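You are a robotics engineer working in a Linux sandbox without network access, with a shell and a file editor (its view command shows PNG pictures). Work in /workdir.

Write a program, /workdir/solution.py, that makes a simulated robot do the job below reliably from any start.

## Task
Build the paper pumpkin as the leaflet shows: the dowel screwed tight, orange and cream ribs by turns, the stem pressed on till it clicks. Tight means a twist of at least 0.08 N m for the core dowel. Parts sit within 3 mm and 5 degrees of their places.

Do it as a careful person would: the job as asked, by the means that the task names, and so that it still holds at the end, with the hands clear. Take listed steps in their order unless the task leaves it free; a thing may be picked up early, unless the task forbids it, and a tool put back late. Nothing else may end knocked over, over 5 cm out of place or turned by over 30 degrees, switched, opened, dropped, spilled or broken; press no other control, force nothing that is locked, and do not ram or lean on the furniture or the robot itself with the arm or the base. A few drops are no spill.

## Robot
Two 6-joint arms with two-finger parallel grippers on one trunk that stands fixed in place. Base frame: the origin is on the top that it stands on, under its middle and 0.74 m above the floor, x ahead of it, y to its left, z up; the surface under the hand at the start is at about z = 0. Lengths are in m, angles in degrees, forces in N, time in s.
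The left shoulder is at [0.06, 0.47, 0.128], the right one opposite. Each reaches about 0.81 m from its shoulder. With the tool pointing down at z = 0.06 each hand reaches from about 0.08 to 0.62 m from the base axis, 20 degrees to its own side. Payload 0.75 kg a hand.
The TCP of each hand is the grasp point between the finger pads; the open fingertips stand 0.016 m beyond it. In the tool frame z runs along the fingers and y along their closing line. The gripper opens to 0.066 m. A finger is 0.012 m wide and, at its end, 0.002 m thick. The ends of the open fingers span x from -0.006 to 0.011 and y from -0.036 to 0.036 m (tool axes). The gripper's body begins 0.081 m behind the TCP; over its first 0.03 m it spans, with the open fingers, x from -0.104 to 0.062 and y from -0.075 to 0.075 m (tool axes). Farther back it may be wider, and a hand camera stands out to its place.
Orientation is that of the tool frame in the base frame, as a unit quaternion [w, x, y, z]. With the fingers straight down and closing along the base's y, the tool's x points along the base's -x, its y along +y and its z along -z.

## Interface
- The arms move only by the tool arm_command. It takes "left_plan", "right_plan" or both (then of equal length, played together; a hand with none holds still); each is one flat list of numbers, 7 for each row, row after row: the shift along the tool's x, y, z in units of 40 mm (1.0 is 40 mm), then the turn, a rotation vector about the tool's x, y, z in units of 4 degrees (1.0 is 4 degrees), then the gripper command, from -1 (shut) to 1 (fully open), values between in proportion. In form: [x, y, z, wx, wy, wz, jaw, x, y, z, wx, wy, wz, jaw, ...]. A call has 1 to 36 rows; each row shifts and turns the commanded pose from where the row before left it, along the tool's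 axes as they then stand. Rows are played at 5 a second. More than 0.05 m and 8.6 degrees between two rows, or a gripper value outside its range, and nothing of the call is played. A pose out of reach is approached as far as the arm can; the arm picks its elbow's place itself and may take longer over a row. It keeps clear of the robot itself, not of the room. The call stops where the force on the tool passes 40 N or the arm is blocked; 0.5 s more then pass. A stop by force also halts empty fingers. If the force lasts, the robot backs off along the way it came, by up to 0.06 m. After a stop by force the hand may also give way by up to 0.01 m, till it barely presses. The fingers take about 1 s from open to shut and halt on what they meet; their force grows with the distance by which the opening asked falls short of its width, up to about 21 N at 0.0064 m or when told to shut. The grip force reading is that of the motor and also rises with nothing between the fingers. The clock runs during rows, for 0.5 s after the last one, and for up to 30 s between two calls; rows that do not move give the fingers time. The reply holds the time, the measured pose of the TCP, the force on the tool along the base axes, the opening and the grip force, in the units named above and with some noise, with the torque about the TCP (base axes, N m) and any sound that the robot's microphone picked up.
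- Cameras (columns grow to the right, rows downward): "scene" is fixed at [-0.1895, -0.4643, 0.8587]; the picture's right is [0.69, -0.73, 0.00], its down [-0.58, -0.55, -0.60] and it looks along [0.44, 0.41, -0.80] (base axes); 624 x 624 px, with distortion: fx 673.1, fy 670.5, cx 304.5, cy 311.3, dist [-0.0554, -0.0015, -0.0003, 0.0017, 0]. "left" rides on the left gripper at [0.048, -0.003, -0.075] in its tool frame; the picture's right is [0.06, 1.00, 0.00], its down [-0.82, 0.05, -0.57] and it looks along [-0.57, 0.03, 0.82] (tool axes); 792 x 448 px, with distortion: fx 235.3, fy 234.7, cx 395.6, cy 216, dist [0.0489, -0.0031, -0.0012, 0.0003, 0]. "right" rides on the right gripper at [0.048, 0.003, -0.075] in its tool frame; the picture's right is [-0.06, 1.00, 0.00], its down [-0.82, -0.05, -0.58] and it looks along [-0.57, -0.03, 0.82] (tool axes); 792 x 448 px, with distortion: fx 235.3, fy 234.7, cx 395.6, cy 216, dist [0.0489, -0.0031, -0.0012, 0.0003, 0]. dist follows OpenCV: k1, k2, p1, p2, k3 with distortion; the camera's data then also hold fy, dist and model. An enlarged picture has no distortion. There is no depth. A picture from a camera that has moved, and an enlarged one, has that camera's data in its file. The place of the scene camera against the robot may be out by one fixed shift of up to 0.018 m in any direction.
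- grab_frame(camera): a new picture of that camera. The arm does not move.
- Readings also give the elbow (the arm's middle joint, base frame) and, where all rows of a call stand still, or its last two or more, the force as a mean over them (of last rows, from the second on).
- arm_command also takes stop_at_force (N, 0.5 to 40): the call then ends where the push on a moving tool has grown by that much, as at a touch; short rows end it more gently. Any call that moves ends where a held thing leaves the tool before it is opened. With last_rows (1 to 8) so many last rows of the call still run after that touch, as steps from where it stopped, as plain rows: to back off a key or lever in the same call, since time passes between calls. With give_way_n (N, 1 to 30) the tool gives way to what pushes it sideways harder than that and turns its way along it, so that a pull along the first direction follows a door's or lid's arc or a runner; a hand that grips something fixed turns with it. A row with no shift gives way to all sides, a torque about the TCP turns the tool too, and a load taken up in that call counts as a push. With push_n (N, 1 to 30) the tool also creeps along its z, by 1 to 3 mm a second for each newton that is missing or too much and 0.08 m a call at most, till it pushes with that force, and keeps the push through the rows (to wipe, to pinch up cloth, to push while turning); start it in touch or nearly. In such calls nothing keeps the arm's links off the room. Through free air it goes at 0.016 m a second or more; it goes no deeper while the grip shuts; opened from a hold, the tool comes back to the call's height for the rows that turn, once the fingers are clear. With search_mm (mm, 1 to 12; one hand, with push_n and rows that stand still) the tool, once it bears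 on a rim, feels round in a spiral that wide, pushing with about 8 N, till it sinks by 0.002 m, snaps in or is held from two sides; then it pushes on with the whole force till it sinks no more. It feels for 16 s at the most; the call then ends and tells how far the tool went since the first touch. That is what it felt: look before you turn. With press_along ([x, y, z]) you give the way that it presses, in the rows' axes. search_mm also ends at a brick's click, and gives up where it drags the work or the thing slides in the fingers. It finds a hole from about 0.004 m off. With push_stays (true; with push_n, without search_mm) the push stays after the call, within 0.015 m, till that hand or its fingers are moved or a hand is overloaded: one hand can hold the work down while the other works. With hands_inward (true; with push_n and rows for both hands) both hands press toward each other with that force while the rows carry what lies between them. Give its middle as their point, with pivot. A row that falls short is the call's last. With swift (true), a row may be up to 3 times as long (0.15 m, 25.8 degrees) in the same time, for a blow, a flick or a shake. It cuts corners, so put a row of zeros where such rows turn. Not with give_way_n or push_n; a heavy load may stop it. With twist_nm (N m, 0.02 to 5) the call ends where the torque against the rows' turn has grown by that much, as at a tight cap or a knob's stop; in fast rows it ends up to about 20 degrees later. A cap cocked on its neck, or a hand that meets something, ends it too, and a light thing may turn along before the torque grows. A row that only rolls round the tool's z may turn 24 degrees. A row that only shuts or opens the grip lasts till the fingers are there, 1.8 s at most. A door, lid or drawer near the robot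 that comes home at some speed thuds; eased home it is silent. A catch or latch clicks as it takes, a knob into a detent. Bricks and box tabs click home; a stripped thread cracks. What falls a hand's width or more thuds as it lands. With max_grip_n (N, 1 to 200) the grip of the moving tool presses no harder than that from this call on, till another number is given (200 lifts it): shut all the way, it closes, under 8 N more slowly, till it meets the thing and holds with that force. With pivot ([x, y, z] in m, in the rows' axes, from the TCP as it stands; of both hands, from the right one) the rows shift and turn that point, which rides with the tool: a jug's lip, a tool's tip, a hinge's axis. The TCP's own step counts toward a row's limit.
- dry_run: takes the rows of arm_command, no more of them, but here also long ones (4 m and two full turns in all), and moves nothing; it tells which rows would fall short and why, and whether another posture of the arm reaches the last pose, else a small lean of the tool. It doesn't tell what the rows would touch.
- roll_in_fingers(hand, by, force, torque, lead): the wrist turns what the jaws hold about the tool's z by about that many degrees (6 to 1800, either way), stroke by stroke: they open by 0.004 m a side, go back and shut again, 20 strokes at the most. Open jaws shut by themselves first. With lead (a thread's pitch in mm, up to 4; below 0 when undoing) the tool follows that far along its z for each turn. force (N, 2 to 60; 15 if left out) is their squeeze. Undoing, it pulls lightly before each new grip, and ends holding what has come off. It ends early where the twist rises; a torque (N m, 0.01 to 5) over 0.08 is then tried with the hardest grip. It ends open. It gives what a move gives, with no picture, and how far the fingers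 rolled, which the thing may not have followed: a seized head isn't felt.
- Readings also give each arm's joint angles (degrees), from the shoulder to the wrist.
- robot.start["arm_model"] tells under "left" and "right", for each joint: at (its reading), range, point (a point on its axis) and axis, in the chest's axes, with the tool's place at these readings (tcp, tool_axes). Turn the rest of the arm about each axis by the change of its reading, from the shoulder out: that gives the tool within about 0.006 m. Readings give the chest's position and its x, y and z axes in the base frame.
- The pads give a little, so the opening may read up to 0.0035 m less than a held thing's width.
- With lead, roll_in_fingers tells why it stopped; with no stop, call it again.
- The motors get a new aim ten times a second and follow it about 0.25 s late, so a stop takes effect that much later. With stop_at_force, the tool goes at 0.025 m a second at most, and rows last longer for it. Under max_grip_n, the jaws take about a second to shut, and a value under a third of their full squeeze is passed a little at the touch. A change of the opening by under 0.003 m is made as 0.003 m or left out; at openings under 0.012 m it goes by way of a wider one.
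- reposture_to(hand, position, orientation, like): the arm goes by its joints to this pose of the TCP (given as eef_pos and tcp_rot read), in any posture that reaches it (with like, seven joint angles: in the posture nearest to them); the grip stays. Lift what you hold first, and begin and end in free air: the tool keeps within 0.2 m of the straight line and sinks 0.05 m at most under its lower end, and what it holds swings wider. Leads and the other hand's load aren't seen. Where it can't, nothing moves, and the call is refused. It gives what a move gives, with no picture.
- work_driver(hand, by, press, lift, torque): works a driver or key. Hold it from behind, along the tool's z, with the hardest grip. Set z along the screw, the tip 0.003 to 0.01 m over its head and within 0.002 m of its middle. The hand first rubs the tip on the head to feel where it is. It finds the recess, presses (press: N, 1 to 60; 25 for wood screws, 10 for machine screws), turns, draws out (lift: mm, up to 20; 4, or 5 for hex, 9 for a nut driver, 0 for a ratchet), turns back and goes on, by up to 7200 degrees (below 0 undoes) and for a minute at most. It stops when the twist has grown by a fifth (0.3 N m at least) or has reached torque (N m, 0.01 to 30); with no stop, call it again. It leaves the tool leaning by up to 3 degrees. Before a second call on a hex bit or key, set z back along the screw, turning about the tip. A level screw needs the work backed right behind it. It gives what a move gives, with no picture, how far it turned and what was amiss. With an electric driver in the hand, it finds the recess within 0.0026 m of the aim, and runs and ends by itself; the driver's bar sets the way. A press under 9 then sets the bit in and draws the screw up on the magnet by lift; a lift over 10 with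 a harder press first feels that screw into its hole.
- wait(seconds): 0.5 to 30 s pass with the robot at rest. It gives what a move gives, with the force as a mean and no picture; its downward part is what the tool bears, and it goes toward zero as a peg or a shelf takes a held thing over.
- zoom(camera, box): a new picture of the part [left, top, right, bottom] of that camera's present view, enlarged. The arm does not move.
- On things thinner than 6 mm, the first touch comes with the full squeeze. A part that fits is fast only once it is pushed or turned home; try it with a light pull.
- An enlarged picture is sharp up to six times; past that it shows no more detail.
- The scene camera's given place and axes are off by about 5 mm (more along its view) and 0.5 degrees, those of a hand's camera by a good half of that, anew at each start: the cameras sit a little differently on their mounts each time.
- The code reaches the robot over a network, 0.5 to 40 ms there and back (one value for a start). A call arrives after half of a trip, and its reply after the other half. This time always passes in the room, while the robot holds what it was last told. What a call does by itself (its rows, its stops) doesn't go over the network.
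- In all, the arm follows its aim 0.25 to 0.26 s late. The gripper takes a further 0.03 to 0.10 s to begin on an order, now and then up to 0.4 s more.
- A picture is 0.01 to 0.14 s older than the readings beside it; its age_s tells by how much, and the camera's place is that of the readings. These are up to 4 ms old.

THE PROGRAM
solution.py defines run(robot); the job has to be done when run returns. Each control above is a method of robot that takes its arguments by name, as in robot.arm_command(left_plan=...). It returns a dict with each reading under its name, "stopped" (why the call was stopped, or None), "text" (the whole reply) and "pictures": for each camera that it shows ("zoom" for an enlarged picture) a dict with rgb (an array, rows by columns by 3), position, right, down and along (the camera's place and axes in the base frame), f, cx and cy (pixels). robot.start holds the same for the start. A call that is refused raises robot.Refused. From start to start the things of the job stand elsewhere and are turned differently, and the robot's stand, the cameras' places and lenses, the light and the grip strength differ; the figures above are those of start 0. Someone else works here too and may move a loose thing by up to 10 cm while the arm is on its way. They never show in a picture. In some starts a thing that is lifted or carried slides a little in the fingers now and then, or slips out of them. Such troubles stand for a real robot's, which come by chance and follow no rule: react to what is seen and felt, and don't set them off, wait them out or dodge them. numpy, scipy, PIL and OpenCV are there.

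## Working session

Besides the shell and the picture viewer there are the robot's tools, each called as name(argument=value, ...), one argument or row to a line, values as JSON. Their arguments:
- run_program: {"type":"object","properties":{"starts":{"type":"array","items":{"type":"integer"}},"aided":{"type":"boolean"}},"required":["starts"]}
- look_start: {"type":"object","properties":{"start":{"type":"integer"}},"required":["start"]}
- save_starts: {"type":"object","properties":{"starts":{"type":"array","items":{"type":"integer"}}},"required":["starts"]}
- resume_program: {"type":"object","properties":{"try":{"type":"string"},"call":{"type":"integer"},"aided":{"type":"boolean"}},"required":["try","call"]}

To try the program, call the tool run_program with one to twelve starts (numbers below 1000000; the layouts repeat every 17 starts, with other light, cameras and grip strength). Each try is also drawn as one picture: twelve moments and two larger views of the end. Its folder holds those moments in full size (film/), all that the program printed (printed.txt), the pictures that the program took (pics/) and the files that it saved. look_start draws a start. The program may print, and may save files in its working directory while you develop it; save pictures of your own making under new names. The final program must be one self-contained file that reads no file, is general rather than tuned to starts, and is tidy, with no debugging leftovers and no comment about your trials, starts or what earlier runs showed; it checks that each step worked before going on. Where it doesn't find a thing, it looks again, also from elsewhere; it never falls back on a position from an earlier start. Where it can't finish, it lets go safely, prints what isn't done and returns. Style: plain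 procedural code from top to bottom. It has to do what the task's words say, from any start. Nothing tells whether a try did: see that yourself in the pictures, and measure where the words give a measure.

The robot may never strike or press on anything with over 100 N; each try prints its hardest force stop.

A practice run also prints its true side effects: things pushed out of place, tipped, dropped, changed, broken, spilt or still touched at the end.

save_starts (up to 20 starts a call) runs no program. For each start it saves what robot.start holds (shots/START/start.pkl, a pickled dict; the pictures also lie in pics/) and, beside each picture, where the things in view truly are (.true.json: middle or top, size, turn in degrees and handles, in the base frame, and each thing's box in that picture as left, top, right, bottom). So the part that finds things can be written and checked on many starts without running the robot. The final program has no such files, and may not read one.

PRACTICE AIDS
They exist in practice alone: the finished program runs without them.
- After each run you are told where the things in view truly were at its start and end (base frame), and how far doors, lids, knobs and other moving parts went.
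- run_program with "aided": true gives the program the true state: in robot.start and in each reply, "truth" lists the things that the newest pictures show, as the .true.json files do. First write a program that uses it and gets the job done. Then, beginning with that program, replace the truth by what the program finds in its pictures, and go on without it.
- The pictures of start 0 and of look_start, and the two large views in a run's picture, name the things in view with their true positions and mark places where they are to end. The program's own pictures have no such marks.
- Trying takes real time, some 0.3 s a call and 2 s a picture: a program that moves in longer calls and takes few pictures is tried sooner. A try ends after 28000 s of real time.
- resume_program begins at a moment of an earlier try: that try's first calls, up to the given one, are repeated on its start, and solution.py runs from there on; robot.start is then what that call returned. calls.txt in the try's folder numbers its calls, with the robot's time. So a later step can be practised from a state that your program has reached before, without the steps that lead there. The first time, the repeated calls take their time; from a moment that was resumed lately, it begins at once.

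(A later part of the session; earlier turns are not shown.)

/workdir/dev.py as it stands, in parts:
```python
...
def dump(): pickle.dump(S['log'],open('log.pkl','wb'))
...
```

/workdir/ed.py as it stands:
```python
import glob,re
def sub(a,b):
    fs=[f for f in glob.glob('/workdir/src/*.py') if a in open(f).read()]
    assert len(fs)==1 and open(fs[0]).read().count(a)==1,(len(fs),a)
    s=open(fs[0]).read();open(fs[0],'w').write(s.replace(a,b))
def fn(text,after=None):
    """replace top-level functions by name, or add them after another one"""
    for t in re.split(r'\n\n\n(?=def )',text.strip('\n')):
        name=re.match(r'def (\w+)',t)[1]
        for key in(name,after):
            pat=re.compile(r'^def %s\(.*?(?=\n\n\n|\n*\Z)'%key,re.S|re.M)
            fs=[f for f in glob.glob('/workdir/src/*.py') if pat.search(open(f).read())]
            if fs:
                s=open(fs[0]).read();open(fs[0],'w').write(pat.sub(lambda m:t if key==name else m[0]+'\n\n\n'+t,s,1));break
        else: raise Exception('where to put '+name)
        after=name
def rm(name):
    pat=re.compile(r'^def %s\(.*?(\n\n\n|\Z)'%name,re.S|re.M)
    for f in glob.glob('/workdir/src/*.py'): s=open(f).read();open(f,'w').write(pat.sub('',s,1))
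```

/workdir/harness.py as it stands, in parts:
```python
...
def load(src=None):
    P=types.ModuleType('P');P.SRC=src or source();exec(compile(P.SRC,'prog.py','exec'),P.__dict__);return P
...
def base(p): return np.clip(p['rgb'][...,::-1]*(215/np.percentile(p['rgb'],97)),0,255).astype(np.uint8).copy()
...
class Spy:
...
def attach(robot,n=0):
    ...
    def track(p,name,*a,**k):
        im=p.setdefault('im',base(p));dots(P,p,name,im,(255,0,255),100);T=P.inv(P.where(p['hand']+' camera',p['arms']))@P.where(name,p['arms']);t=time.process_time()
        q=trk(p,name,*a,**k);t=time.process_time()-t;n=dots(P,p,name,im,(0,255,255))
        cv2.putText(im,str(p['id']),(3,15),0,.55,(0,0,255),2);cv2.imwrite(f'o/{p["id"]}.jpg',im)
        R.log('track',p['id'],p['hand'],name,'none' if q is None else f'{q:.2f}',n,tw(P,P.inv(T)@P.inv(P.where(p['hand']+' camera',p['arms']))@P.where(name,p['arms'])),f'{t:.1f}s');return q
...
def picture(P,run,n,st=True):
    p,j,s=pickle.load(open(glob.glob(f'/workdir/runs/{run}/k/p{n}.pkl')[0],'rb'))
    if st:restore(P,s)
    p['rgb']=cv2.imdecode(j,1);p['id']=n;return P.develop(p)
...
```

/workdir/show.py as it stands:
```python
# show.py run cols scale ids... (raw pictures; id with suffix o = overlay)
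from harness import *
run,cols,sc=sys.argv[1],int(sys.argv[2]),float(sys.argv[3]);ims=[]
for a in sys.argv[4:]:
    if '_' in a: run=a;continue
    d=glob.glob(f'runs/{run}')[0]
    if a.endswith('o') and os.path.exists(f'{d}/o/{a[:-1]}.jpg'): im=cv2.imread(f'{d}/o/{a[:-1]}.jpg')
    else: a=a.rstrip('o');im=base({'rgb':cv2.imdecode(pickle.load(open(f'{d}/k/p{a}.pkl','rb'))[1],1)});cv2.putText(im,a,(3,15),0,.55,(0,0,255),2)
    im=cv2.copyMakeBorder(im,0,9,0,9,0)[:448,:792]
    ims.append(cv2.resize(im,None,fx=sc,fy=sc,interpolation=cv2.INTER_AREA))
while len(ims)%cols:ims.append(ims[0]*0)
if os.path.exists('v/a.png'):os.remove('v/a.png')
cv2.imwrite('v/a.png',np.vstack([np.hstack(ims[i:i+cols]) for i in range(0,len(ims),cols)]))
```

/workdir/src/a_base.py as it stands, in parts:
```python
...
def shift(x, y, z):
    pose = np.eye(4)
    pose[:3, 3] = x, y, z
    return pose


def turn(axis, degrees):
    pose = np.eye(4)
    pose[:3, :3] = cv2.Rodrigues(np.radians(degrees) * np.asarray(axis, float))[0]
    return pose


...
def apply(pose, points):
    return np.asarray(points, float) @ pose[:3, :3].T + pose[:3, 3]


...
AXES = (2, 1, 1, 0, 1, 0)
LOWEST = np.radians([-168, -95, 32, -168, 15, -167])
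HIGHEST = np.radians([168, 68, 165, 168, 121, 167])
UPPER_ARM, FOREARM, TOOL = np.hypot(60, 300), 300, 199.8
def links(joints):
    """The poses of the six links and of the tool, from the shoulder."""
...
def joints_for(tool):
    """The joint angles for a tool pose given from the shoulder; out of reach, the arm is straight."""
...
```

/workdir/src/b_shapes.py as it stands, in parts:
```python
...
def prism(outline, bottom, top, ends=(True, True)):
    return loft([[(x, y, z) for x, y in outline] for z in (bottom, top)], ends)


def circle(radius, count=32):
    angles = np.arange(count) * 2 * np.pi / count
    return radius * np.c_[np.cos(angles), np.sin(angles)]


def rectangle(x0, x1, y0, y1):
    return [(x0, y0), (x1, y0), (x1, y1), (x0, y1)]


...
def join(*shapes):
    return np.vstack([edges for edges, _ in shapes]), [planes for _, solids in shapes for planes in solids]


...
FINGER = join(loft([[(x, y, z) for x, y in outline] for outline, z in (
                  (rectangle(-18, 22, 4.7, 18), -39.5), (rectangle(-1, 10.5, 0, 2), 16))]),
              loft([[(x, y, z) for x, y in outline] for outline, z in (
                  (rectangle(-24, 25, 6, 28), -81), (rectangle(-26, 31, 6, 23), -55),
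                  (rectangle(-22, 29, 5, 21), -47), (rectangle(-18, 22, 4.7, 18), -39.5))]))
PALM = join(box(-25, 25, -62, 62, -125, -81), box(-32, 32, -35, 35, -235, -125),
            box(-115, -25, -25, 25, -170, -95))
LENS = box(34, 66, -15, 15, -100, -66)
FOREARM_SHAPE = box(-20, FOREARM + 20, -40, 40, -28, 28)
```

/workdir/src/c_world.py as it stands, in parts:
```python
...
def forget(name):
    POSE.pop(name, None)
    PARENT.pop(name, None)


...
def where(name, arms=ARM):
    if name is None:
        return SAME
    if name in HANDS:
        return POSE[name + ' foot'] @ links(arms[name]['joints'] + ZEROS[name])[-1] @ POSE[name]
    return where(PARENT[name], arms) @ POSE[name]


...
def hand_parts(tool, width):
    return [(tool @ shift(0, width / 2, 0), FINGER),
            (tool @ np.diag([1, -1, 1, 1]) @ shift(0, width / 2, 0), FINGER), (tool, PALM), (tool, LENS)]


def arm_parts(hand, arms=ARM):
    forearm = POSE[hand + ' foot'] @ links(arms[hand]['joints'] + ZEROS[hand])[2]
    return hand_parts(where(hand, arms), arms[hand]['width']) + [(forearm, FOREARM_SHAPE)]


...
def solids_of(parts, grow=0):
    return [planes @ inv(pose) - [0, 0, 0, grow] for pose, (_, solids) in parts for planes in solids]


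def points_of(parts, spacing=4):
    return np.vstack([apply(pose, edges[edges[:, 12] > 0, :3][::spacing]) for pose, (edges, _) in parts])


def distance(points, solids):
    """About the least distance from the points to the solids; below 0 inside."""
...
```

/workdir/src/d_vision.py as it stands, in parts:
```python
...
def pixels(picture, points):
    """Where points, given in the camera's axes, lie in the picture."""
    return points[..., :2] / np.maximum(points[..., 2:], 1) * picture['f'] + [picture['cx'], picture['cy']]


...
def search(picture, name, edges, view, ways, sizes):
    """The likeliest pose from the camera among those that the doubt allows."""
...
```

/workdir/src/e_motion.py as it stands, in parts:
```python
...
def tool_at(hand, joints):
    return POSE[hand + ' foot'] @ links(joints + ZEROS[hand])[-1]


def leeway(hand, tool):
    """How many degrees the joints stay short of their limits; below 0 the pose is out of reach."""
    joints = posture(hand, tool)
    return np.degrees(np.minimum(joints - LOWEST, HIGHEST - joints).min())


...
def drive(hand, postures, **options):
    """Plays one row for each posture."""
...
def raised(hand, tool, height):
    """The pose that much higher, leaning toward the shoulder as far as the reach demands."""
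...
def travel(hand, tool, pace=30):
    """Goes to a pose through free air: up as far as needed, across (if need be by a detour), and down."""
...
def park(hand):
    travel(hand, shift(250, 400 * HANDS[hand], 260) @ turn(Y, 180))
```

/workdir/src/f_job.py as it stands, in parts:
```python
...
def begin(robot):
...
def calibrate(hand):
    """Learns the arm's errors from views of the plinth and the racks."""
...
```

```bash
cd /workdir; for d in runs/013*; do echo $d; grep -v track $d/log.txt | cut -c1-230; done; python3 -c "
import pickle,collections,re
o=pickle.load(open('runs/013_start3/dry.pkl','rb'));print(o[0][1]);print([r for q,r in o if 'body' in r['text']][0]);print(collections.Counter(re.sub(r'[\d.,]+','',r['text'])[:150] for q,r in o).most_common(6))"
```

```text
runs/013_start2
46 t92 HAND 46
48 t96 HAND 48
50 t100 HAND 50
runs/013_start3
runs/013_start4
25 t24 2.0/4 1.3/1 0.7/1 0.5/0 0.5/-0 2.3/-0 1.2/-0 0.7/-0 1.2/-0 1.2/-1 0.1/-1* 0.4/-3 0.3/-1 1.0/-1 1.2/-1 1.0/0 0.9/0 1.2/-0 2.2/-2 0.9/-6 1.6/-1 0.9/-0 [ 0.32  0.05 -0.48]
35 t35 1.4/4 0.4/1 0.3/1* 0.2/-1* 0.3/-1 0.4/-0 0.2/-1* 1.0/-2 0.2/0* [-0.   -0.    0.04]
59 t55 2.4/3 0.8/1 0.7/-0 0.7/-0 0.7/0 0.6/-0 1.1/-0 0.7/-2 0.4/-2 0.3/-2 1.2/-3 1.5/-2 1.2/-2 0.7/-1 0.4/1 2.0/-0 0.4/-3 1.7/-3 2.1/-3 1.1/-1 0.8/-1 1.8/1 [-0.11 -0.12  0.05]
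83 t75 1.6/2 0.9/-0 0.7/-0 1.3/-0 2.4/0 1.8/1 0.2/0* 1.9/-2 1.7/-2 0.3/-2 0.3/-2 0.5/-1 0.5/-1 0.5/-1 1.8/-1 1.0/-2 0.6/-3 1.6/-2 2.0/-2 1.9/-2 1.0/0 0.9/1 [ 0.25 -0.04  0.11]
107 t95 0.7/1 0.9/2 0.5/1 0.5/-0 0.5/-0 0.6/0 2.1/-0 1.3/-0 1.2/-1 0.3/-1 0.7/-3 1.0/-3 1.8/-3 1.1/-1 0.8/-1 0.7/-1 0.6/-1 0.8/-1 2.3/-2 1.4/-2 1.1/-1 0.2/0* [-0.1  -0.05 -0.12]
131 t115 1.3/4 0.6/1 0.4/-0 0.3/-0 0.9/0 0.8/0 1.2/-0 1.1/-0 0.9/-1 0.5/-1 1.0/-2 2.2/-1 1.2/-0 0.8/0 0.9/0 1.2/0 1.5/-0 1.3/-1 0.8/-2 1.5/-2 1.1/-2 1.1/-2 [0.29 0.21 0.03]
155 t135 2.1/2 1.2/1 1.1/-0 1.0/0 0.6/-0 0.7/-0 0.8/0 0.5/0 0.4/-0 0.1/-0* 0.3/-3 0.3/-4 0.8/-4 1.0/-2 0.4/1 0.9/1 0.2/-2 0.6/-3 0.7/-4 0.4/-1 1.0/-0 0.8/-0 [0.1  0.05 0.02]
179 t157 0.7/3 0.4/0 0.3/-0 0.2/-1* 0.5/-0 0.9/1 1.0/1 0.4/-1 0.5/-1 0.5/-2 0.6/-2 0.6/-2 1.0/-0 1.9/-0 1.8/-0 1.9/-1 0.7/-2 0.6/-2 0.5/-2 0.3/-2 1.2/-2 2.4/-2 [ 0.66  0.12 -0.1 ]
203 t177 1.0/2 0.9/1 0.7/-0 1.5/-0 0.7/-1 0.2/-1* 0.6/-3 1.4/-2 0.6/-2 0.6/-2 0.6/-1 0.4/0 0.7/0 0.7/0 1.1/0 1.2/-0 0.5/-3 0.5/-3 0.2/-2 2.1/-2 2.5/-2 1.7/-1 [0.17 0.43 0.01]
227 t198 0.7/-0 0.7/-0 0.7/0 0.4/-0 0.6/-0 0.6/-0 0.6/-0 0.6/-0 0.2/-1* 1.2/-3 1.2/-2 0.3/-1 0.5/-1 0.7/-1 0.6/-1 0.4/-1 0.4/-1 1.7/-1 2.2/-2 0.6/-2 0.7/-3 2.7/-2 [ 0.61  0.38 -0.  ]
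runs/013_start5
25 t28 2.3/5 0.6/2 0.7/-1 0.3/-0* 0.3/-0* 0.9/-1 0.7/-1 2.0/-1 1.8/-1 0.3/-2 1.5/-2 1.5/-2 1.9/-1 0.4/-2 0.3/-2 0.4/-2 0.0/-1* 0.8/-1 2.4/-1 0.9/-2 1.2/-2 1.2/-2 [ 0.41 -0.01  0.09]
49 t53 0.8/2 0.4/0 0.8/-1 0.8/-0 1.0/-0 0.5/-1 0.5/-1 0.6/-1 0.5/-1 1.1/-0 1.7/1 2.0/1 2.3/-1 1.8/-1 1.8/-2 1.0/-2 2.2/-2 1.7/-2 1.2/-1 1.2/-0 1.3/-0 0.7/-1 [ 0.15 -0.21  0.28]
73 t78 0.3/3 0.6/2 0.5/1 0.8/-2 0.4/-1 0.4/-1 0.3/-1 1.2/-1 0.6/-1 0.9/-0 1.2/1 0.9/1 0.6/1 0.4/-1 1.1/-4 1.3/-2 0.2/-2 0.4/-2 1.0/-2 2.1/-2 1.2/-1 1.1/-1 [ 0.3   0.21 -0.11]
97 t103 0.7/3 0.6/1 0.8/-0 1.0/-0 0.3/-0 0.4/-1 0.2/-1* 0.7/-1 1.6/1 1.1/0 1.6/-2 0.3/-2 2.0/-2 2.9/-2 2.2/-2 1.4/-1 1.2/-0 2.2/-1 1.0/-2 0.4/-2 3.9/-2 2.0/-1 [0.38 0.17 0.06]
121 t127 0.7/2 1.5/0 0.2/-0* 0.5/-1 0.6/-1 0.5/-1 0.5/1 0.4/1 0.7/1 1.5/-1 0.8/-2 0.9/-3 0.8/-3 1.9/-3 1.5/-1 0.5/1 1.0/1 2.7/1 0.4/-2 1.0/-0 1.6/-0 2.1/0 [ 0.1  -0.05 -0.17]
145 t152 3.4/-12 0.5/-2 0.8/0 1.1/0 2.6/1 2.0/0 1.1/0 0.9/-2 1.2/2 0.5/5 1.2/1 0.4/2 1.2/2 0.9/3 2.1/4 2.2/3 1.6/2 1.5/-3 3.0/-2 0.8/2 2.3/2 0.8/-1 [-0.11  0.03 -0.08]
169 t176 0.5/3 0.2/2 1.4/-1 0.5/-0 0.5/0 0.7/0 0.7/-0 0.8/-1 1.3/-1 1.1/-1 0.3/-1 0.6/-2 0.6/-2 1.6/-3 2.0/0 1.1/0 1.1/0 1.1/0 1.0/-2 1.0/-3 1.1/-2 1.9/-2 [ 0.46  0.15 -0.21]
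193 t202 2.3/-5 0.2/1* 0.3/1 0.3/1 0.5/2 1.3/2 1.0/2 0.4/1 0.5/0 2.2/0 0.3/-4 2.8/-3 1.3/-2 0.7/-2 1.5/3 3.9/1 2.1/-0 1.1/-3 1.9/-3 3.5/-4 0.7/-1 1.4/2 [ 0.11  0.23 -0.12]
217 t226 0.9/-1 0.7/2 0.9/1 0.9/1 1.9/1 1.6/0 1.5/-0 0.2/-1* 1.6/-6 4.1/-6 1.4/-1 0.2/-1* 1.3/-0 2.3/-0 2.1/-1 1.2/-1 0.7/-1 1.5/-1 2.0/-1 2.6/-1 0.8/2 0.2/2 [ 0.11 -0.02  0.03]
241 t251 1.0/2 1.3/1 0.7/-1 0.7/-0 1.4/0 0.7/-0 1.5/-0 0.3/-2 0.7/-3 2.9/-3 1.2/-1 0.7/-1 0.8/-2 0.4/-1 0.7/-1 0.6/-1 0.8/-1 1.2/-0 0.4/-1 1.6/-0 1.9/-0 1.8/0 [0.39 0.13 0.04]
runs/013_start6
25 t41 1.5/3 0.5/0 1.3/0 0.4/0 1.1/0 0.6/-1 0.4/-1 0.3/-2 1.8/-1 0.8/-1 0.7/-0 1.1/-1 1.0/-6 1.9/-6 2.1/-1 0.4/-0 0.3/0 2.4/-2 0.9/-0 0.9/-0 1.0/4 1.3/4 [-0.45 -0.19  0.09]
49 t78 2.2/1 0.7/0 0.4/-0 1.2/1 0.4/0 0.6/0 1.0/0 2.4/-1 0.3/-4 2.1/-4 1.9/-2 0.4/-1 1.1/-1 1.2/-3 0.7/-3 0.4/0 0.6/-0 1.4/0 1.3/0 0.3/3 1.8/3 1.1/-2 [-0.4  -0.1  -0.05]
73 t116 1.5/1 0.4/0 0.2/1* 0.5/-1 0.6/-0 0.5/1 1.0/1 2.7/-1 0.2/-5 2.1/-4 1.6/-2 0.3/-2 0.5/-1 0.3/-1 0.7/-1 0.9/-1 0.8/-1 1.2/-1 1.2/1 1.1/-0 1.4/1 0.6/3 [-0.37 -0.18 -0.07]
97 t156 2.0/-2 2.0/3 1.3/2 1.6/1 1.5/-2 1.1/-1 1.0/-1 0.9/-1 0.5/-1 0.4/-2 0.7/-2 0.7/-2 0.7/-2 0.1/-1* 0.9/-2 0.8/-2 1.7/-2 1.7/-3 0.4/-0 0.2/0* 0.6/-1 0.9/1 [-0.1  -0.05  0.06]
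121 t197 0.2/-2 1.1/1 1.4/1 0.5/0 0.8/-0 0.7/-0 1.3/-1 1.1/-1 0.7/-2 1.0/-2 2.1/-2 1.4/-2 0.5/-1 0.4/-1 0.3/-1* 1.0/-3 0.6/-2 2.0/-1 0.5/1 0.8/2 1.2/1 0.9/-1 [-0.16 -0.01 -0.14]
145 t236 4.1/-8 1.0/3 1.5/5 1.5/3 0.3/-2 0.5/3 0.5/-2 0.3/3 0.3/-1* 0.6/-1 1.2/-1 1.2/2 0.3/-3 0.8/1 0.6/0 0.6/-3 1.7/-1 0.5/-2 1.7/-2 0.8/-0 0.8/-3 1.0/-2 [0.4  0.11 0.03]
169 t274 2.9/-1 0.7/-1 0.4/0 0.5/-0 1.1/-1 0.3/-1 1.2/-0 0.3/1 0.4/1 2.0/-1 0.4/-3 1.0/-3 2.1/-2 0.6/1 1.1/1 1.1/0 0.3/-2 0.1/-2 0.3/-2 0.4/-2 1.9/-2 1.3/-2 [ 0.41  0.05 -0.11]
193 t313 3.3/-10 1.6/3 1.8/2 1.4/2 0.6/-1 1.5/-2 0.9/0 0.4/3 0.8/2 1.2/0 0.7/-1 0.4/-1 0.3/-1* 0.6/-3 0.6/-3 0.3/-2 0.3/-2 0.3/-2 1.0/-2 0.5/-2 1.0/-2 2.2/-1 [ 0.57  0.23 -0.12]
217 t351 4.3/-6 1.6/3 0.9/1 0.7/0 0.8/-0 0.4/-1 0.6/-1 1.2/-1 0.5/1 0.5/1 0.3/0* 2.2/-2 0.8/-2 1.2/-2 0.5/-2 0.3/-2 0.0/-2 0.3/-1* 0.3/-2 0.5/-2 2.5/-1 0.2/-2 [ 0.11 -0.02 -0.21]
238 t385 4.3/-2 1.7/0 0.6/-2 1.1/-0 1.4/-2 1.0/-2 0.8/-3 3.7/-2 0.5/-1 1.5/-1 1.3/-1 1.3/-4 1.3/-3 0.1/0* 0.2/0* 0.4/-0 0.3/0 0.2/0* 0.4/1 0.3/1* [-0.07 -0.09 -0.05]
runs/013_start7
25 t34 3.6/10 0.4/2 0.3/1 1.0/1 0.5/-0 0.5/-0 0.7/-0 1.2/-1 0.5/-3 1.3/-2 1.8/-2 0.4/-4 1.5/-2 0.7/0 0.2/0* 0.2/-2 0.2/-5 0.5/-1 1.0/-1 0.1/-1* 0.6/-1 0.1/1* [ 0.26  0.02 -0.12]
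49 t64 3.2/13 1.6/5 1.8/-1 1.4/1 0.4/-1 0.4/-1 0.7/-0 0.2/-1* 0.6/-0 1.5/-1 0.9/2 0.2/-0* 0.7/-3 0.7/-3 0.5/-1 0.4/-1 1.4/-1 0.8/-1 0.5/-1 0.3/-2 0.6/-5 0.8/-1 [0.3  0.28 0.01]
73 t95 2.9/8 1.0/4 0.9/-1 1.6/-1 0.2/-1* 0.4/-1 0.2/0* 0.1/-2 0.6/-0 0.8/-1 1.7/-1 0.5/-2 1.8/-3 2.1/-2 0.9/-1 1.9/-1 0.7/-3 1.3/-3 2.1/-1 1.0/-1 0.8/-0 1.1/1 [-0.16 -0.01  0.1 ]
97 t125 3.1/13 1.5/4 1.3/-1 0.9/-1 0.5/1 0.7/-1 0.6/-1 0.2/-2 1.2/-3 0.6/3 0.2/-2 0.4/-3 1.4/-1 0.1/-0* 1.4/-2 0.4/-4 2.1/-3 1.7/-1 1.2/1 1.3/0 0.9/-1 0.5/-2 [ 0.14  0.08 -0.06]
121 t155 0.8/8 0.2/1* 1.1/0 0.7/-1 1.0/-0 0.5/-0 0.7/-0 0.8/-0 0.5/-1 0.4/-1 0.2/-1* 2.1/-3 0.9/-3 1.4/-3 2.0/-3 0.9/-1 0.5/-0 1.6/-1 0.9/-1 0.5/0 0.8/-1 0.4/0 [-0.1  -0.05  0.19]
145 t185 1.1/6 1.2/3 0.2/1* 0.5/-0 0.3/1 0.5/-0 0.3/-1* 0.4/-1 0.3/-1 2.4/-1 1.2/-2 1.6/-1 0.5/-0 0.8/-0 1.6/-2 0.8/-3 1.7/-2 0.3/-1 0.4/-1 0.8/-1 0.6/-1 1.0/-2 [ 0.23  0.12 -0.01]
169 t214 0.8/1 0.4/4 0.5/5 0.3/1* 1.0/-0 1.8/-0 2.2/-1 1.1/1 0.7/0 1.7/-1 1.4/-1 0.8/-2 0.9/-1 1.0/-1 0.7/-1 0.6/-1 0.5/-1 0.5/-0 2.6/-0 0.6/-2 1.2/-2 1.6/-2 [ 0.51  0.25 -0.08]
193 t243 0.7/5 0.4/4 0.6/1 0.9/-2 1.3/2 1.9/1 0.8/-2 1.4/-2 2.4/-2 0.5/0 1.4/1 2.0/-1 0.3/-3 2.2/-2 0.7/-1 0.6/-1 0.6/-1 0.1/-1* 1.7/-2 0.5/0 2.3/-0 1.3/-1 [-0.05 -0.25 -0.3 ]
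217 t274 2.7/11 1.6/3 0.8/0 0.2/-0* 0.8/0 1.3/-0 0.6/-2 1.3/-2 1.1/0 0.3/1 1.5/-1 1.0/-2 0.5/-2 1.2/-0 0.8/2 1.8/0 0.5/-3 1.4/-2 0.5/-2 0.2/-1* 0.8/-2 1.0/-2 [ 0.   -0.   -0.03]
241 t304 2.6/8 0.4/1 0.5/1 0.1/-1* 0.8/-1 1.0/-1 2.2/-1 1.0/-0 0.3/-0 2.0/-0 0.5/-3 1.3/-4 1.5/-2 0.7/1 2.1/1 0.3/-3 1.3/-3 2.7/-2 1.0/-1 0.6/-1 0.7/-0 1.7/1 [-0.25 -0.03  0.31]
{'stopped': None, 'text': 'every row is in reach', 'every row is in reach': '', 'truth': [{'name': 'pumpkin plinth', 'centre': [0.28, -0.028, 0.016], 'size': [0.124, 0.124, 0.032], 'yaw': -66.0, 'tilt': 0, 'foot_top_z': [0.0, 0.032]}, {'name': 'orange pumpkin rib', 'centre': [0.237, 0.158, 0.062], 'size': [0.079, 0.003, 0.114], 'yaw': -90.0, 'tilt': 0, 'foot_top_z': [0.005, 0.119]}, {'name': 'cream pumpkin rib', 'centre': [0.237, -0.248, 0.062], 'size': [0.079, 0.003, 0.114], 'yaw': -90.0, 'tilt': 0, 'foot_top_z': [0.005, 0.119]}, {'name': 'orange pumpkin rib', 'centre': [0.28, 0.158, 0.062], 'size': [0.079, 0.003, 0.114], 'yaw': -90.0, 'tilt': 0, 'foot_top_z': [0.005, 0.119]}, {'name': 'cream pumpkin rib', 'centre': [0.28, -0.248, 0.062], 'size': [0.079, 0.003, 0.114], 'yaw': -90.0, 'tilt': 0, 'foot_top_z': [0.005, 0.119]}, {'name': 'orange pumpkin rib', 'centre': [0.323, 0.158, 0.062], 'size': [0.079, 0.003, 0.114], 'yaw': -90.0, 'tilt': 0, 'foot_top_z': [0.005, 0.119]}, {'name': 'cream pumpkin rib', 'centre': [0.323, -0.248, 0.062], 'size': [0.079, 0.003, 0.114], 'yaw': -90.0, 'tilt': 0, 'foot_top_z': [0.005, 0.119]}, {'name': 'orange pumpkin rib', 'centre': [0.366, 0.158, 0.062], 'size': [0.079, 0.003, 0.114], 'yaw': -90.0, 'tilt': 0, 'foot_top_z': [0.005, 0.119]}, {'name': 'cream pumpkin rib', 'centre': [0.366, -0.248, 0.062], 'size': [0.079, 0.003, 0.114], 'yaw': -90.0, 'tilt': 0, 'foot_top_z': [0.005, 0.119]}, {'name':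 'orange pumpkin rib', 'centre': [0.409, 0.158, 0.062], 'size': [0.079, 0.003, 0.114], 'yaw': -90.0, 'tilt': 0, 'foot_top_z': [0.005, 0.119]}, {'name': 'cream pumpkin rib', 'centre': [0.409, -0.248, 0.062], 'size': [0.079, 0.003, 0.114], 'yaw': -90.0, 'tilt': 0, 'foot_top_z': [0.005, 0.119]}, {'name': 'pumpkin crown', 'centre': [0.402, 0.326, 0.018], 'size': [0.049, 0.049, 0.008], 'yaw': 22.0, 'tilt': 38, 'foot_top_z': [-0.005, 0.042]}, {'name': 'pumpkin leaf', 'centre': [0.205, -0.38, 0.014], 'size': [0.077, 0.04, 0.008], 'yaw': -53.0, 'tilt': 21, 'foot_top_z': [-0.004, 0.032]}, {'name': 'pumpkin leaf', 'centre': [0.323, -0.353, 0.022], 'size': [0.077, 0.04, 0.008], 'yaw': -90.0, 'tilt': 0, 'foot_top_z': [0.018, 0.026]}, {'name': 'core dowel', 'centre': [0.368, 0.27, 0.07], 'size': [0.018, 0.018, 0.132], 'yaw': 90.0, 'tilt': 0, 'foot_top_z': [0.004, 0.136]}, {'name': 'pumpkin stem', 'centre': [0.396, -0.428, 0.017], 'size': [0.02, 0.02, 0.034], 'yaw': 126.0, 'tilt': 0, 'foot_top_z': [0.0, 0.034]}], 'pictures': {}}
{'stopped': None, 'text': "right hand would fall short: row 22, 23, 24, 25, 26, 27 (row 22: the arm would meet the robot's body; short by 0.008 m and 7.0 degrees; no clear posture reaches the last pose from here)", 'right hand would fall short': "row 22, 23, 24, 25, 26, 27 (row 22: the arm would meet the robot's body; short by 0.008 m and 7.0 degrees; no clear posture reaches the last pose from here)", 'truth': [{'name': 'pumpkin plinth', 'centre': [0.28, -0.028, 0.016], 'size': [0.124, 0.124, 0.032], 'yaw': -66.0, 'tilt': 0, 'foot_top_z': [0.0, 0.032]}, {'name': 'orange pumpkin rib', 'centre': [0.237, 0.158, 0.062], 'size': [0.079, 0.003, 0.114], 'yaw': -90.0, 'tilt': 0, 'foot_top_z': [0.005, 0.119]}, {'name': 'cream pumpkin rib', 'centre': [0.237, -0.248, 0.062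], 'size': [0.079, 0.003, 0.114], 'yaw': -90.0, 'tilt': 0, 'foot_top_z': [0.005, 0.119]}, {'name': 'orange pumpkin rib', 'centre': [0.28, 0.158, 0.062], 'size': [0.079, 0.003, 0.114], 'yaw': -90.0, 'tilt': 0, 'foot_top_z': [0.005, 0.119]}, {'name': 'cream pumpkin rib', 'centre': [0.28, -0.248, 0.062], 'size': [0.079, 0.003, 0.114], 'yaw': -90.0, 'tilt': 0, 'foot_top_z': [0.005, 0.119]}, {'name': 'orange pumpkin rib', 'centre': [0.323, 0.158, 0.062], 'size': [0.079, 0.003, 0.114], 'yaw': -90.0, 'tilt': 0, 'foot_top_z': [0.005, 0.119]}, {'name': 'cream pumpkin rib', 'centre': [0.323, -0.248, 0.062], 'size': [0.079, 0.003, 0.114], 'yaw': -90.0, 'tilt': 0, 'foot_top_z': [0.005, 0.119]}, {'name': 'orange pumpkin rib', 'centre': [0.366, 0.158, 0.062], 'size': [0.079, 0.003, 0.114], 'yaw': -90.0, 'tilt': 0, 'foot_top_z': [0.005, 0.119]}, {'name': 'cream pumpkin rib', 'centre': [0.366, -0.248, 0.062], 'size': [0.079, 0.003, 0.114], 'yaw': -90.0, 'tilt': 0, 'foot_top_z': [0.005, 0.119]}, {'name': 'orange pumpkin rib', 'centre': [0.409, 0.158, 0.062], 'size': [0.079, 0.003, 0.114], 'yaw': -90.0, 'tilt': 0, 'foot_top_z': [0.005, 0.119]}, {'name': 'cream pumpkin rib', 'centre': [0.409, -0.248, 0.062], 'size': [0.079, 0.003, 0.114], 'yaw': -90.0, 'tilt': 0, 'foot_top_z': [0.005, 0.119]}, {'name': 'pumpkin crown', 'centre': [0.402, 0.326, 0.018], 'size': [0.049, 0.049, 0.008], 'yaw': 22.0, 'tilt': 38, 'foot_top_z': [-0.005, 0.042]}, {'name': 'pumpkin leaf', 'centre': [0.205, -0.38, 0.014], 'size': [0.077, 0.04, 0.008], 'yaw': -53.0, 'tilt': 21, 'foot_top_z': [-0.004, 0.032]}, {'name': 'pumpkin leaf', 'centre': [0.323, -0.353, 0.022], 'size': [0.077, 0.04, 0.008], 'yaw': -90.0, 'tilt': 0, 'foot_top_z': [0.018, 0.026]}, {'name': 'core dowel', 'centre': [0.368, 0.27, 0.07], 'size': [0.018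, 0.018, 0.132], 'yaw': 90.0, 'tilt': 0, 'foot_top_z': [0.004, 0.136]}, {'name': 'pumpkin stem', 'centre': [0.396, -0.428, 0.017], 'size': [0.02, 0.02, 0.034], 'yaw': 126.0, 'tilt': 0, 'foot_top_z': [0.0, 0.034]}], 'pictures': {}}
[('every row is in reach', 148), ("right hand would fall short: row       (row : the arm would meet the robot's body; short by  m and  degrees; no clear posture reaches the last pose fr", 9), ("right hand would fall short: row   (row : the arm would meet the robot's body; short by  m and  degrees; no clear posture reaches the last pose from h", 6), ("right hand would fall short: row        (row : the arm would meet the robot's body; short by  m and  degrees; no clear posture reaches the last pose f", 6), ("right hand would fall short: row         (row : the arm would meet the robot's body; short by  m and  degrees; no clear posture reaches the last pose ", 4), ("right hand would fall short: row      (row : the arm would meet the robot's body; short by  m and  degrees; no clear posture reaches the last pose fro", 4)]
```

```bash
cd /workdir
cat > solution.py <<'E'
import sys;sys.path.insert(0,'/workdir')
from harness import *
def run(robot):
    P,R=attach(robot);g=P.__dict__;globals().update({k:v for k,v in g.items() if k not in('run','fmt','tw') and k[0]!='_'})
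    st=int(os.getcwd().split('start')[-1]);pair={2:[0,4],3:[3,4],4:[0,2]}[st]
    begin(R);LINK['floor']=0;h='left';forget('plinth');park('right');out=[]
    for trial in range(16):
        kick=trial%2
        T=shift(230+RANDOM.uniform(-40,40),RANDOM.uniform(-30,20),130)@turn(Z,RANDOM.uniform(-90,60))@turn(Y,180);T=raised(h,T,0);T[:2,3]+=[-5,15]
        travel(h,raised(h,T,90));travel(h,shift(0,0,8)@T,10);pt=[0,0,95];E=[];D=[]
        def err():
            q=ARM[h]['joints'];p=apply(tool_at(h,q),pt);J=np.transpose([(apply(tool_at(h,q+1e-5*e),pt)-p)*1e5 for e in np.eye(6)]);m=apply(T,pt)-p
            return np.r_[(m-J[:,1]*m[2]/J[2,1])[:2],m[2]],np.linalg.solve(J[:,pair+[1]],m)[:2]
        for i in range(14):
            e,d=err();E.append(e)
            if norm(e[:2])<.3:break
            c=joints_for(ARM[h]['aim']);c[pair]+=.7*d
            drive(h,[c+[0,0,0,0,0,.03],c] if kick else [c])
        for i in range(6):
            c=joints_for(ARM[h]['aim']);c[1]+=np.radians(.3);drive(h,[c]);D.append(err()[0])
        out.append((kick,np.array(E),np.array(D)));pickle.dump(out,open('sv.pkl','wb'))
E
cat > t1.py <<'E'
from harness import *
import re
P=load();ims=[]
for n in(46,48,50):
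    p=picture(P,'013_start2',n);im=base(p)
    for u in P.pixels(p,P.apply(P.inv(P.where('left camera')),P.points_of(P.arm_parts('right'),2))):cv2.circle(im,(int(u[0]),int(u[1])),0,(0,255,255),-1)
    ims.append(im[:,130:660])
cv2.imwrite('v/a.png',np.hstack(ims))
A=[]
for Q,r in pickle.load(open('runs/013_start3/dry.pkl','rb')):
    m=re.search(r'\(row (\d+): (.{18})',r['text'])
    if m:
        q=Q[int(m[1])-1];pts=P.points_of(P.hand_parts(P.links(q)[-1],66));L=P.links(q)
        A.append((m[2][:7],np.degrees(q[[1,2,4,5]]).astype(int).tolist(),round(P.distance(pts,P.solids_of([(L[0],P.prism(P.circle(60),-128,30))]))),round(P.distance(pts,P.solids_of([(L[1],P.box(-25,25,-50,50,0,320))])))))
print(sorted(A,key=lambda a:min(a[2:]))[::2])
E
rm v/a.png; python3 t1.py
```

```text
[('the arm', [-49, 151, 90, -92], -28, 5), ('the arm', [-54, 158, 75, -34], -20, 9), ('the arm', [-7, 155, 110, -105], -17, 2), ('the arm', [-23, 145, 91, 95], -16, 20), ('the arm', [-31, 152, 108, -21], -12, -3), ('the arm', [-22, 141, 112, -4], -11, 9), ('the arm', [-21, 144, 104, 63], -9, 0), ('the arm', [-4, 141, 108, -66], -6, 8), ('the arm', [-6, 150, 108, -38], -5, 5), ('the arm', [-27, 142, 106, -76], -4, 1), ('the arm', [-21, 140, 112, 23], -3, 9), ('the arm', [-25, 142, 111, -65], 1, 9), ('the arm', [-45, 154, 65, 72], 3, 33), ('the arm', [-13, 143, 86, -71], 4, 36), ('the arm', [-30, 145, 109, -81], 13, 7), ('the arm', [-30, 152, 117, -49], 10, 14), ('the arm', [-42, 139, 116, 64], 12, 11), ('the arm', [-19, 145, 92, 57], 15, 37), ('the arm', [-23, 147, 79, 75], 20, 39), ('the arm', [-11, 144, 79, -10], 25, 60), ('the arm', [-7, 141, 80, -47], 31, 60), ('the arm', [2, 144, 99, -41], 33, 41), ('the arm', [-2, 140, 91, -45], 40, 47), ('the arm', [-42, 75, 76, 55], 60, 60), ('the arm', [-54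, 99, 74, 100], 60, 60), ('joint 5', [5, 99, 127, 70], 60, 60)]
```

View /workdir/v/a.png

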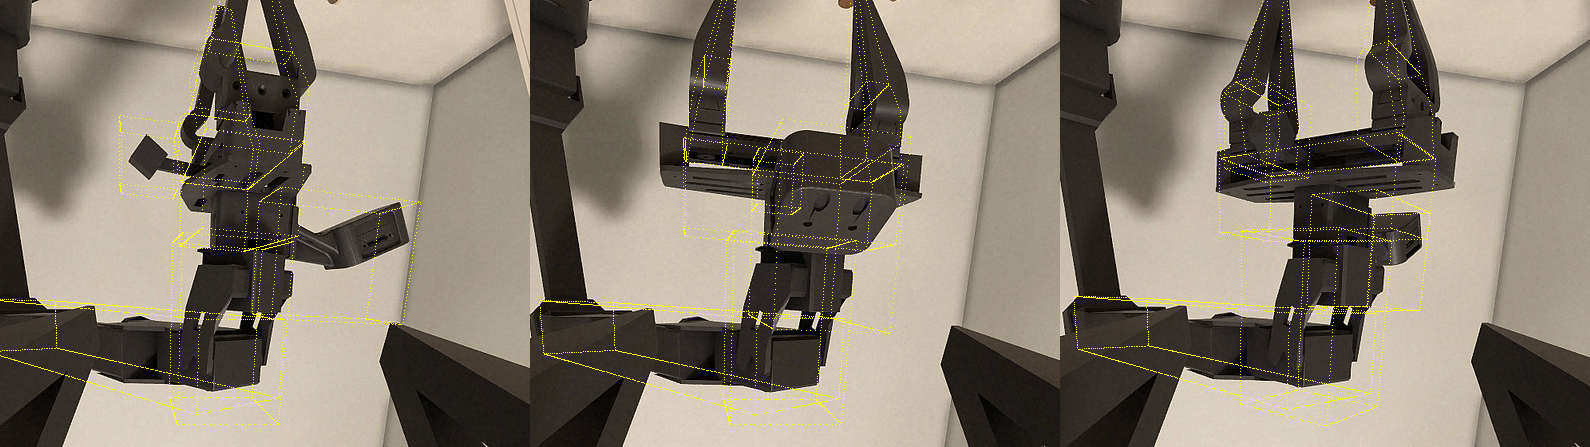

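run_program(
  starts=[2,3,4],
  aided=true,
)

```text
start 2: the program ran to its end; ended at 279 s after 274 calls; force stops 0; side effects: none; picture: runs/014_start2/film.png
truly, at the start (base frame, m): pumpkin plinth middle [0.3, -0.072, 0.016], turned -87.0 degrees; orange pumpkin rib middle [0.237, 0.158, 0.062], turned -90.0 degrees; cream pumpkin rib middle [0.237, -0.248, 0.062], turned -90.0 degrees; orange pumpkin rib middle [0.28, 0.158, 0.062], turned -90.0 degrees; cream pumpkin rib middle [0.28, -0.248, 0.062], turned -90.0 degrees; orange pumpkin rib middle [0.323, 0.158, 0.062], turned -90.0 degrees; cream pumpkin rib middle [0.323, -0.248, 0.062], turned -90.0 degrees; orange pumpkin rib middle [0.366, 0.158, 0.062], turned -90.0 degrees; cream pumpkin rib middle [0.366, -0.248, 0.062], turned -90.0 degrees; orange pumpkin rib middle [0.409, 0.158, 0.062], turned -90.0 degrees; cream pumpkin rib middle [0.409, -0.248, 0.062], turned -90.0 degrees; pumpkin crown middle [0.421, 0.056, 0.004], turned 72.0 degrees; pumpkin leaf middle [0.239, -0.374, 0.022], turned 23.0 degrees; pumpkin leaf middle [0.323, -0.353, 0.022], turned -90.0 degrees; core dowel middle [0.368, 0.27, 0.07], turned 90.0 degrees; pumpkin stem middle [0.413, -0.429, 0.017], turned 143.0 degrees
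truly, at the end (base frame, m): pumpkin plinth middle [0.3, -0.072, 0.016], turned -87.0 degrees; orange pumpkin rib middle [0.237, 0.158, 0.062], turned -90.0 degrees; cream pumpkin rib middle [0.237, -0.248, 0.062], turned -90.0 degrees; orange pumpkin rib middle [0.28, 0.158, 0.062], turned -90.0 degrees; cream pumpkin rib middle [0.28, -0.248, 0.062], turned -90.0 degrees; orange pumpkin rib middle [0.323, 0.158, 0.062], turned -90.0 degrees; cream pumpkin rib middle [0.323, -0.248, 0.062], turned -90.0 degrees; orange pumpkin rib middle [0.366, 0.158, 0.062], turned -90.0 degrees; cream pumpkin rib middle [0.366, -0.248, 0.062], turned -90.0 degrees; orange pumpkin rib middle [0.409, 0.158, 0.062], turned -90.0 degrees; cream pumpkin rib middle [0.409, -0.248, 0.062], turned -90.0 degrees; pumpkin crown middle [0.421, 0.056, 0.004], turned 72.0 degrees; pumpkin leaf middle [0.239, -0.374, 0.022], turned 23.0 degrees; pumpkin leaf middle [0.323, -0.353, 0.022], turned -90.0 degrees; core dowel middle [0.368, 0.27, 0.07], turned 90.0 degrees; pumpkin stem middle [0.413, -0.429, 0.017], turned 143.0 degrees

start 3: the program ran to its end; ended at 267 s after 269 calls; force stops 0; side effects: none; picture: runs/014_start3/film.png
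truly, at the start (base frame, m): pumpkin plinth middle [0.28, -0.028, 0.016], turned -66.0 degrees; orange pumpkin rib middle [0.237, 0.158, 0.062], turned -90.0 degrees; cream pumpkin rib middle [0.237, -0.248, 0.062], turned -90.0 degrees; orange pumpkin rib middle [0.28, 0.158, 0.062], turned -90.0 degrees; cream pumpkin rib middle [0.28, -0.248, 0.062], turned -90.0 degrees; orange pumpkin rib middle [0.323, 0.158, 0.062], turned -90.0 degrees; cream pumpkin rib middle [0.323, -0.248, 0.062], turned -90.0 degrees; orange pumpkin rib middle [0.366, 0.158, 0.062], turned -90.0 degrees; cream pumpkin rib middle [0.366, -0.248, 0.062], turned -90.0 degrees; orange pumpkin rib middle [0.409, 0.158, 0.062], turned -90.0 degrees; cream pumpkin rib middle [0.409, -0.248, 0.062], turned -90.0 degrees; pumpkin crown middle [0.402, 0.326, 0.018], turned 22.0 degrees; pumpkin leaf middle [0.205, -0.38, 0.014], turned -53.0 degrees; pumpkin leaf middle [0.323, -0.353, 0.022], turned -90.0 degrees; core dowel middle [0.368, 0.27, 0.07], turned 90.0 degrees; pumpkin stem middle [0.396, -0.428, 0.017], turned 126.0 degrees
truly, at the end (base frame, m): pumpkin plinth middle [0.28, -0.028, 0.016], turned -66.0 degrees; orange pumpkin rib middle [0.237, 0.158, 0.062], turned -90.0 degrees; cream pumpkin rib middle [0.237, -0.248, 0.062], turned -90.0 degrees; orange pumpkin rib middle [0.28, 0.158, 0.062], turned -90.0 degrees; cream pumpkin rib middle [0.28, -0.248, 0.062], turned -90.0 degrees; orange pumpkin rib middle [0.323, 0.158, 0.062], turned -90.0 degrees; cream pumpkin rib middle [0.323, -0.248, 0.062], turned -90.0 degrees; orange pumpkin rib middle [0.366, 0.158, 0.062], turned -90.0 degrees; cream pumpkin rib middle [0.366, -0.248, 0.062], turned -90.0 degrees;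 orange pumpkin rib middle [0.409, 0.158, 0.062], turned -90.0 degrees; cream pumpkin rib middle [0.409, -0.248, 0.062], turned -90.0 degrees; pumpkin crown middle [0.402, 0.326, 0.018], turned 22.0 degrees; pumpkin leaf middle [0.205, -0.38, 0.014], turned -53.0 degrees; pumpkin leaf middle [0.323, -0.353, 0.022], turned -90.0 degrees; core dowel middle [0.368, 0.27, 0.07], turned 90.0 degrees; pumpkin stem middle [0.396, -0.428, 0.017], turned 126.0 degrees

start 4: the program ran to its end; ended at 274 s after 279 calls; force stops 0; side effects: none; picture: runs/014_start4/film.png
truly, at the start (base frame, m): pumpkin plinth middle [0.279, -0.014, 0.016], turned -109.0 degrees; orange pumpkin rib middle [0.257, 0.147, 0.062], turned -88.0 degrees; cream pumpkin rib middle [0.226, -0.225, 0.062], turned -103.0 degrees; orange pumpkin rib middle [0.3, 0.148, 0.062], turned -88.0 degrees; cream pumpkin rib middle [0.268, -0.235, 0.062], turned -103.0 degrees; orange pumpkin rib middle [0.343, 0.15, 0.062], turned -88.0 degrees; cream pumpkin rib middle [0.31, -0.245, 0.062], turned -103.0 degrees; orange pumpkin rib middle [0.386, 0.152, 0.062], turned -88.0 degrees; cream pumpkin rib middle [0.352, -0.255, 0.062], turned -103.0 degrees; orange pumpkin rib middle [0.429, 0.153, 0.062], turned -88.0 degrees; cream pumpkin rib middle [0.394, -0.265, 0.062], turned -103.0 degrees; pumpkin crown middle [0.203, 0.169, 0.004], turned 114.0 degrees; pumpkin leaf middle [0.147, -0.329, 0.002], turned 32.0 degrees; pumpkin leaf middle [0.286, -0.347, 0.022], turned -103.0 degrees; core dowel middle [0.384, 0.264, 0.07], turned 92.0 degrees; pumpkin stem middle [0.379, -0.417, 0.035], turned -133.0 degrees
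truly, at the end (base frame, m): pumpkin plinth middle [0.279, -0.014, 0.016], turned -109.0 degrees; orange pumpkin rib middle [0.257, 0.147, 0.062], turned -88.0 degrees; cream pumpkin rib middle [0.226, -0.225, 0.062], turned -103.0 degrees; orange pumpkin rib middle [0.3, 0.148, 0.062], turned -88.0 degrees; cream pumpkin rib middle [0.268, -0.235, 0.062], turned -103.0 degrees; orange pumpkin rib middle [0.343, 0.15, 0.062], turned -88.0 degrees; cream pumpkin rib middle [0.31, -0.245, 0.062], turned -103.0 degrees; orange pumpkin rib middle [0.386, 0.152, 0.062], turned -88.0 degrees; cream pumpkin rib middle [0.352, -0.255, 0.062], turned -103.0 degrees; orange pumpkin rib middle [0.429, 0.153, 0.062], turned -88.0 degrees; cream pumpkin rib middle [0.394, -0.265, 0.062], turned -103.0 degrees; pumpkin crown middle [0.203, 0.169, 0.004], turned 114.0 degrees; pumpkin leaf middle [0.147, -0.329, 0.002], turned 32.0 degrees; pumpkin leaf middle [0.286, -0.347, 0.022], turned -103.0 degrees; core dowel middle [0.384, 0.264, 0.07], turned 92.0 degrees; pumpkin stem middle [0.379, -0.417, 0.035], turned -133.0 degrees
```

```bash
cd /workdir; python3 - <<'E'
import pickle,glob,numpy as np
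np.set_printoptions(precision=1,suppress=True,linewidth=200)
for f in sorted(glob.glob('runs/014*/sv.pkl')):
  o=pickle.load(open(f,'rb'))
  for k in(0,1):
    x=[a for a in o if a[0]==k];print(f[9:15],k,'n',[len(a[1]) for a in x],'end',np.array([np.linalg.norm(a[1][-1,:2]) for a in x]))
    x=[a for a in x if np.linalg.norm(a[1][-1,:2])<.3];print('   desc rms',np.sqrt(np.mean([(a[2][:,:2]**2).sum(1) for a in x],0)),'dz',np.mean([a[2][:,2]-a[1][-1,2] for a in x],0),'mean3',np.mean([a[2][2,:2] for a in x],0))
E
```

```text
start2 0 n [1, 3, 14, 14, 12, 10, 10, 14] end [0.2 0.2 0.5 1.  0.2 0.1 0.2 0.7]
   desc rms [0.9 1.2 1.3 1.8 1.6 1.9] dz [0.3 0.4 1.  1.5 1.9 2.3] mean3 [ 0.2 -0. ]
start2 1 n [14, 1, 10, 14, 9, 13, 12, 5] end [1.  0.3 0.1 0.4 0.2 0.3 0.2 0.2]
   desc rms [1.  0.9 1.  1.3 1.6 1.9] dz [0.7 0.6 0.4 1.4 2.7 2.9] mean3 [ 0.  -0.2]
start3 0 n [7, 14, 3, 14, 14, 3, 14, 14] end [0.1 0.6 0.2 0.5 0.4 0.3 1.5 1.6]
   desc rms [1.4 1.3 1.  0.9 0.9 1.1] dz [0.6 0.9 1.3 1.3 1.8 3.2] mean3 [0.2 0.4]
start3 1 n [3, 14, 6, 14, 10, 6, 4, 9] end [0.3 0.7 0.2 0.6 0.2 0.2 0.3 0.2]
   desc rms [1.1 1.1 1.1 1.1 0.8 1.4] dz [0.1 0.1 0.2 0.2 0.5 0.8] mean3 [-0.4 -0.3]
start4 0 n [14, 14, 6, 4, 14, 13, 14, 14] end [0.6 1.2 0.2 0.3 0.7 0.3 0.6 1.1]
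   desc rms [0.6 0.7 1.  0.9 0.9 1. ] dz [-0.  -0.2 -0.8 -0.4 -0.3  0.6] mean3 [-0.   0.2]
start4 1 n [13, 14, 9, 5, 8, 6, 7, 5] end [0.2 0.9 0.3 0.2 0.2 0.1 0.3 0.1]
   desc rms [0.7 0.9 0.8 0.9 0.8 0.9] dz [-0.  -0.1 -0.1  0.   0.5  0.9] mean3 [-0.2  0.3]
```

```bash
cd /workdir; python3 - <<'E'
from ed import *
sub("""PALM = join(box(-25, 25, -62, 62, -125, -81), box(-32, 32, -35, 35, -235, -125),
            box(-115, -25, -25, 25, -170, -95))
LENS = box(34, 66, -15, 15, -100, -66)""","""PALM = join(box(-27, 27, -75, 75, -112, -81), box(-30, 30, -26, 26, -225, -112), box(-110, -27, -24, 24, -142, -95))
LENS = box(34, 64, -11, 11, -96, -68)""")
sub("(rectangle(-24, 25, 6, 28), -81), (rectangle(-26, 31, 6, 23), -55),\n                  (rectangle(-22, 29, 5, 21), -47), (rectangle(-18, 22, 4.7, 18), -39.5)","(rectangle(-28, 25, 6, 28), -81), (rectangle(-30, 31, 6, 23), -55),\n                  (rectangle(-27, 29, 5, 21), -47), (rectangle(-23, 22, 4.7, 19), -39.5)")
sub("(rectangle(-18, 22, 4.7, 18), -39.5), (rectangle(-1","(rectangle(-23, 22, 4.7, 19), -39.5), (rectangle(-1")
sub("LOWEST = np.radians([-168, -95, 32, -168, 15, -167])\nHIGHEST = np.radians([168, 68, 165, 168, 121, 167])","LOWEST = np.radians([-168, -40, 32, -168, 15, -167])\nHIGHEST = np.radians([168, 68, 137, 168, 121, 167])")
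E
cat > solution.py <<'E'
import sys;sys.path.insert(0,'/workdir')
from harness import *
def run(robot):
    P,R=attach(robot);g=P.__dict__;globals().update({k:v for k,v in g.items() if k not in('run','fmt','tw') and k[0]!='_'})
    begin(R);LINK['floor']=0;h='left';forget('plinth');park('right');out=[]
    V=[[(.5,2),(.5,2),(.25,1.5),(0,1),(0,.5),(0,0)],[(.5,2),(.5,2),(0,0)],[(.35,1.5),(.35,1.5),(0,.7),(0,0)],[(0,2),(0,2),(0,1.5),(0,1),(0,.5),(0,0)],[(1,4),(1,4),(.5,3),(0,2),(0,1),(0,0)]]
    for trial in range(15):
        v=trial%5
        T=shift(230+RANDOM.uniform(-40,40),RANDOM.uniform(-30,20),130)@turn(Z,RANDOM.uniform(-90,60))@turn(Y,180);T=raised(h,T,0);T[:2,3]+=[-5,15]
        travel(h,raised(h,T,90));travel(h,shift(0,0,8)@T,10);pt=[0,0,95];E=[];Q=[]
        for i in range(13):
            q=ARM[h]['joints'];p=apply(tool_at(h,q),pt);J=np.transpose([(apply(tool_at(h,q+1e-5*e),pt)-p)*1e5 for e in np.eye(6)]);m=apply(T,pt)-p
            E.append(apply(turn(Z,-np.degrees(q[0])),m));c=joints_for(ARM[h]['aim']);Q.append(np.degrees(c-q))
            if i==0:c[1]=q[1]-.006
            c[[0,2,4]]+=np.linalg.solve(J[:,[0,2,4]],m*(1 if i<2 else .5)-[0,0,1.5*(i>7)])
            drive(h,[c+np.radians([a,0,-b,0,b,0]) for a,b in V[v]])
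        out.append((v,np.array(E),np.array(Q)));pickle.dump(out,open('sv.pkl','wb'))
E
```

```text
(no output)
```

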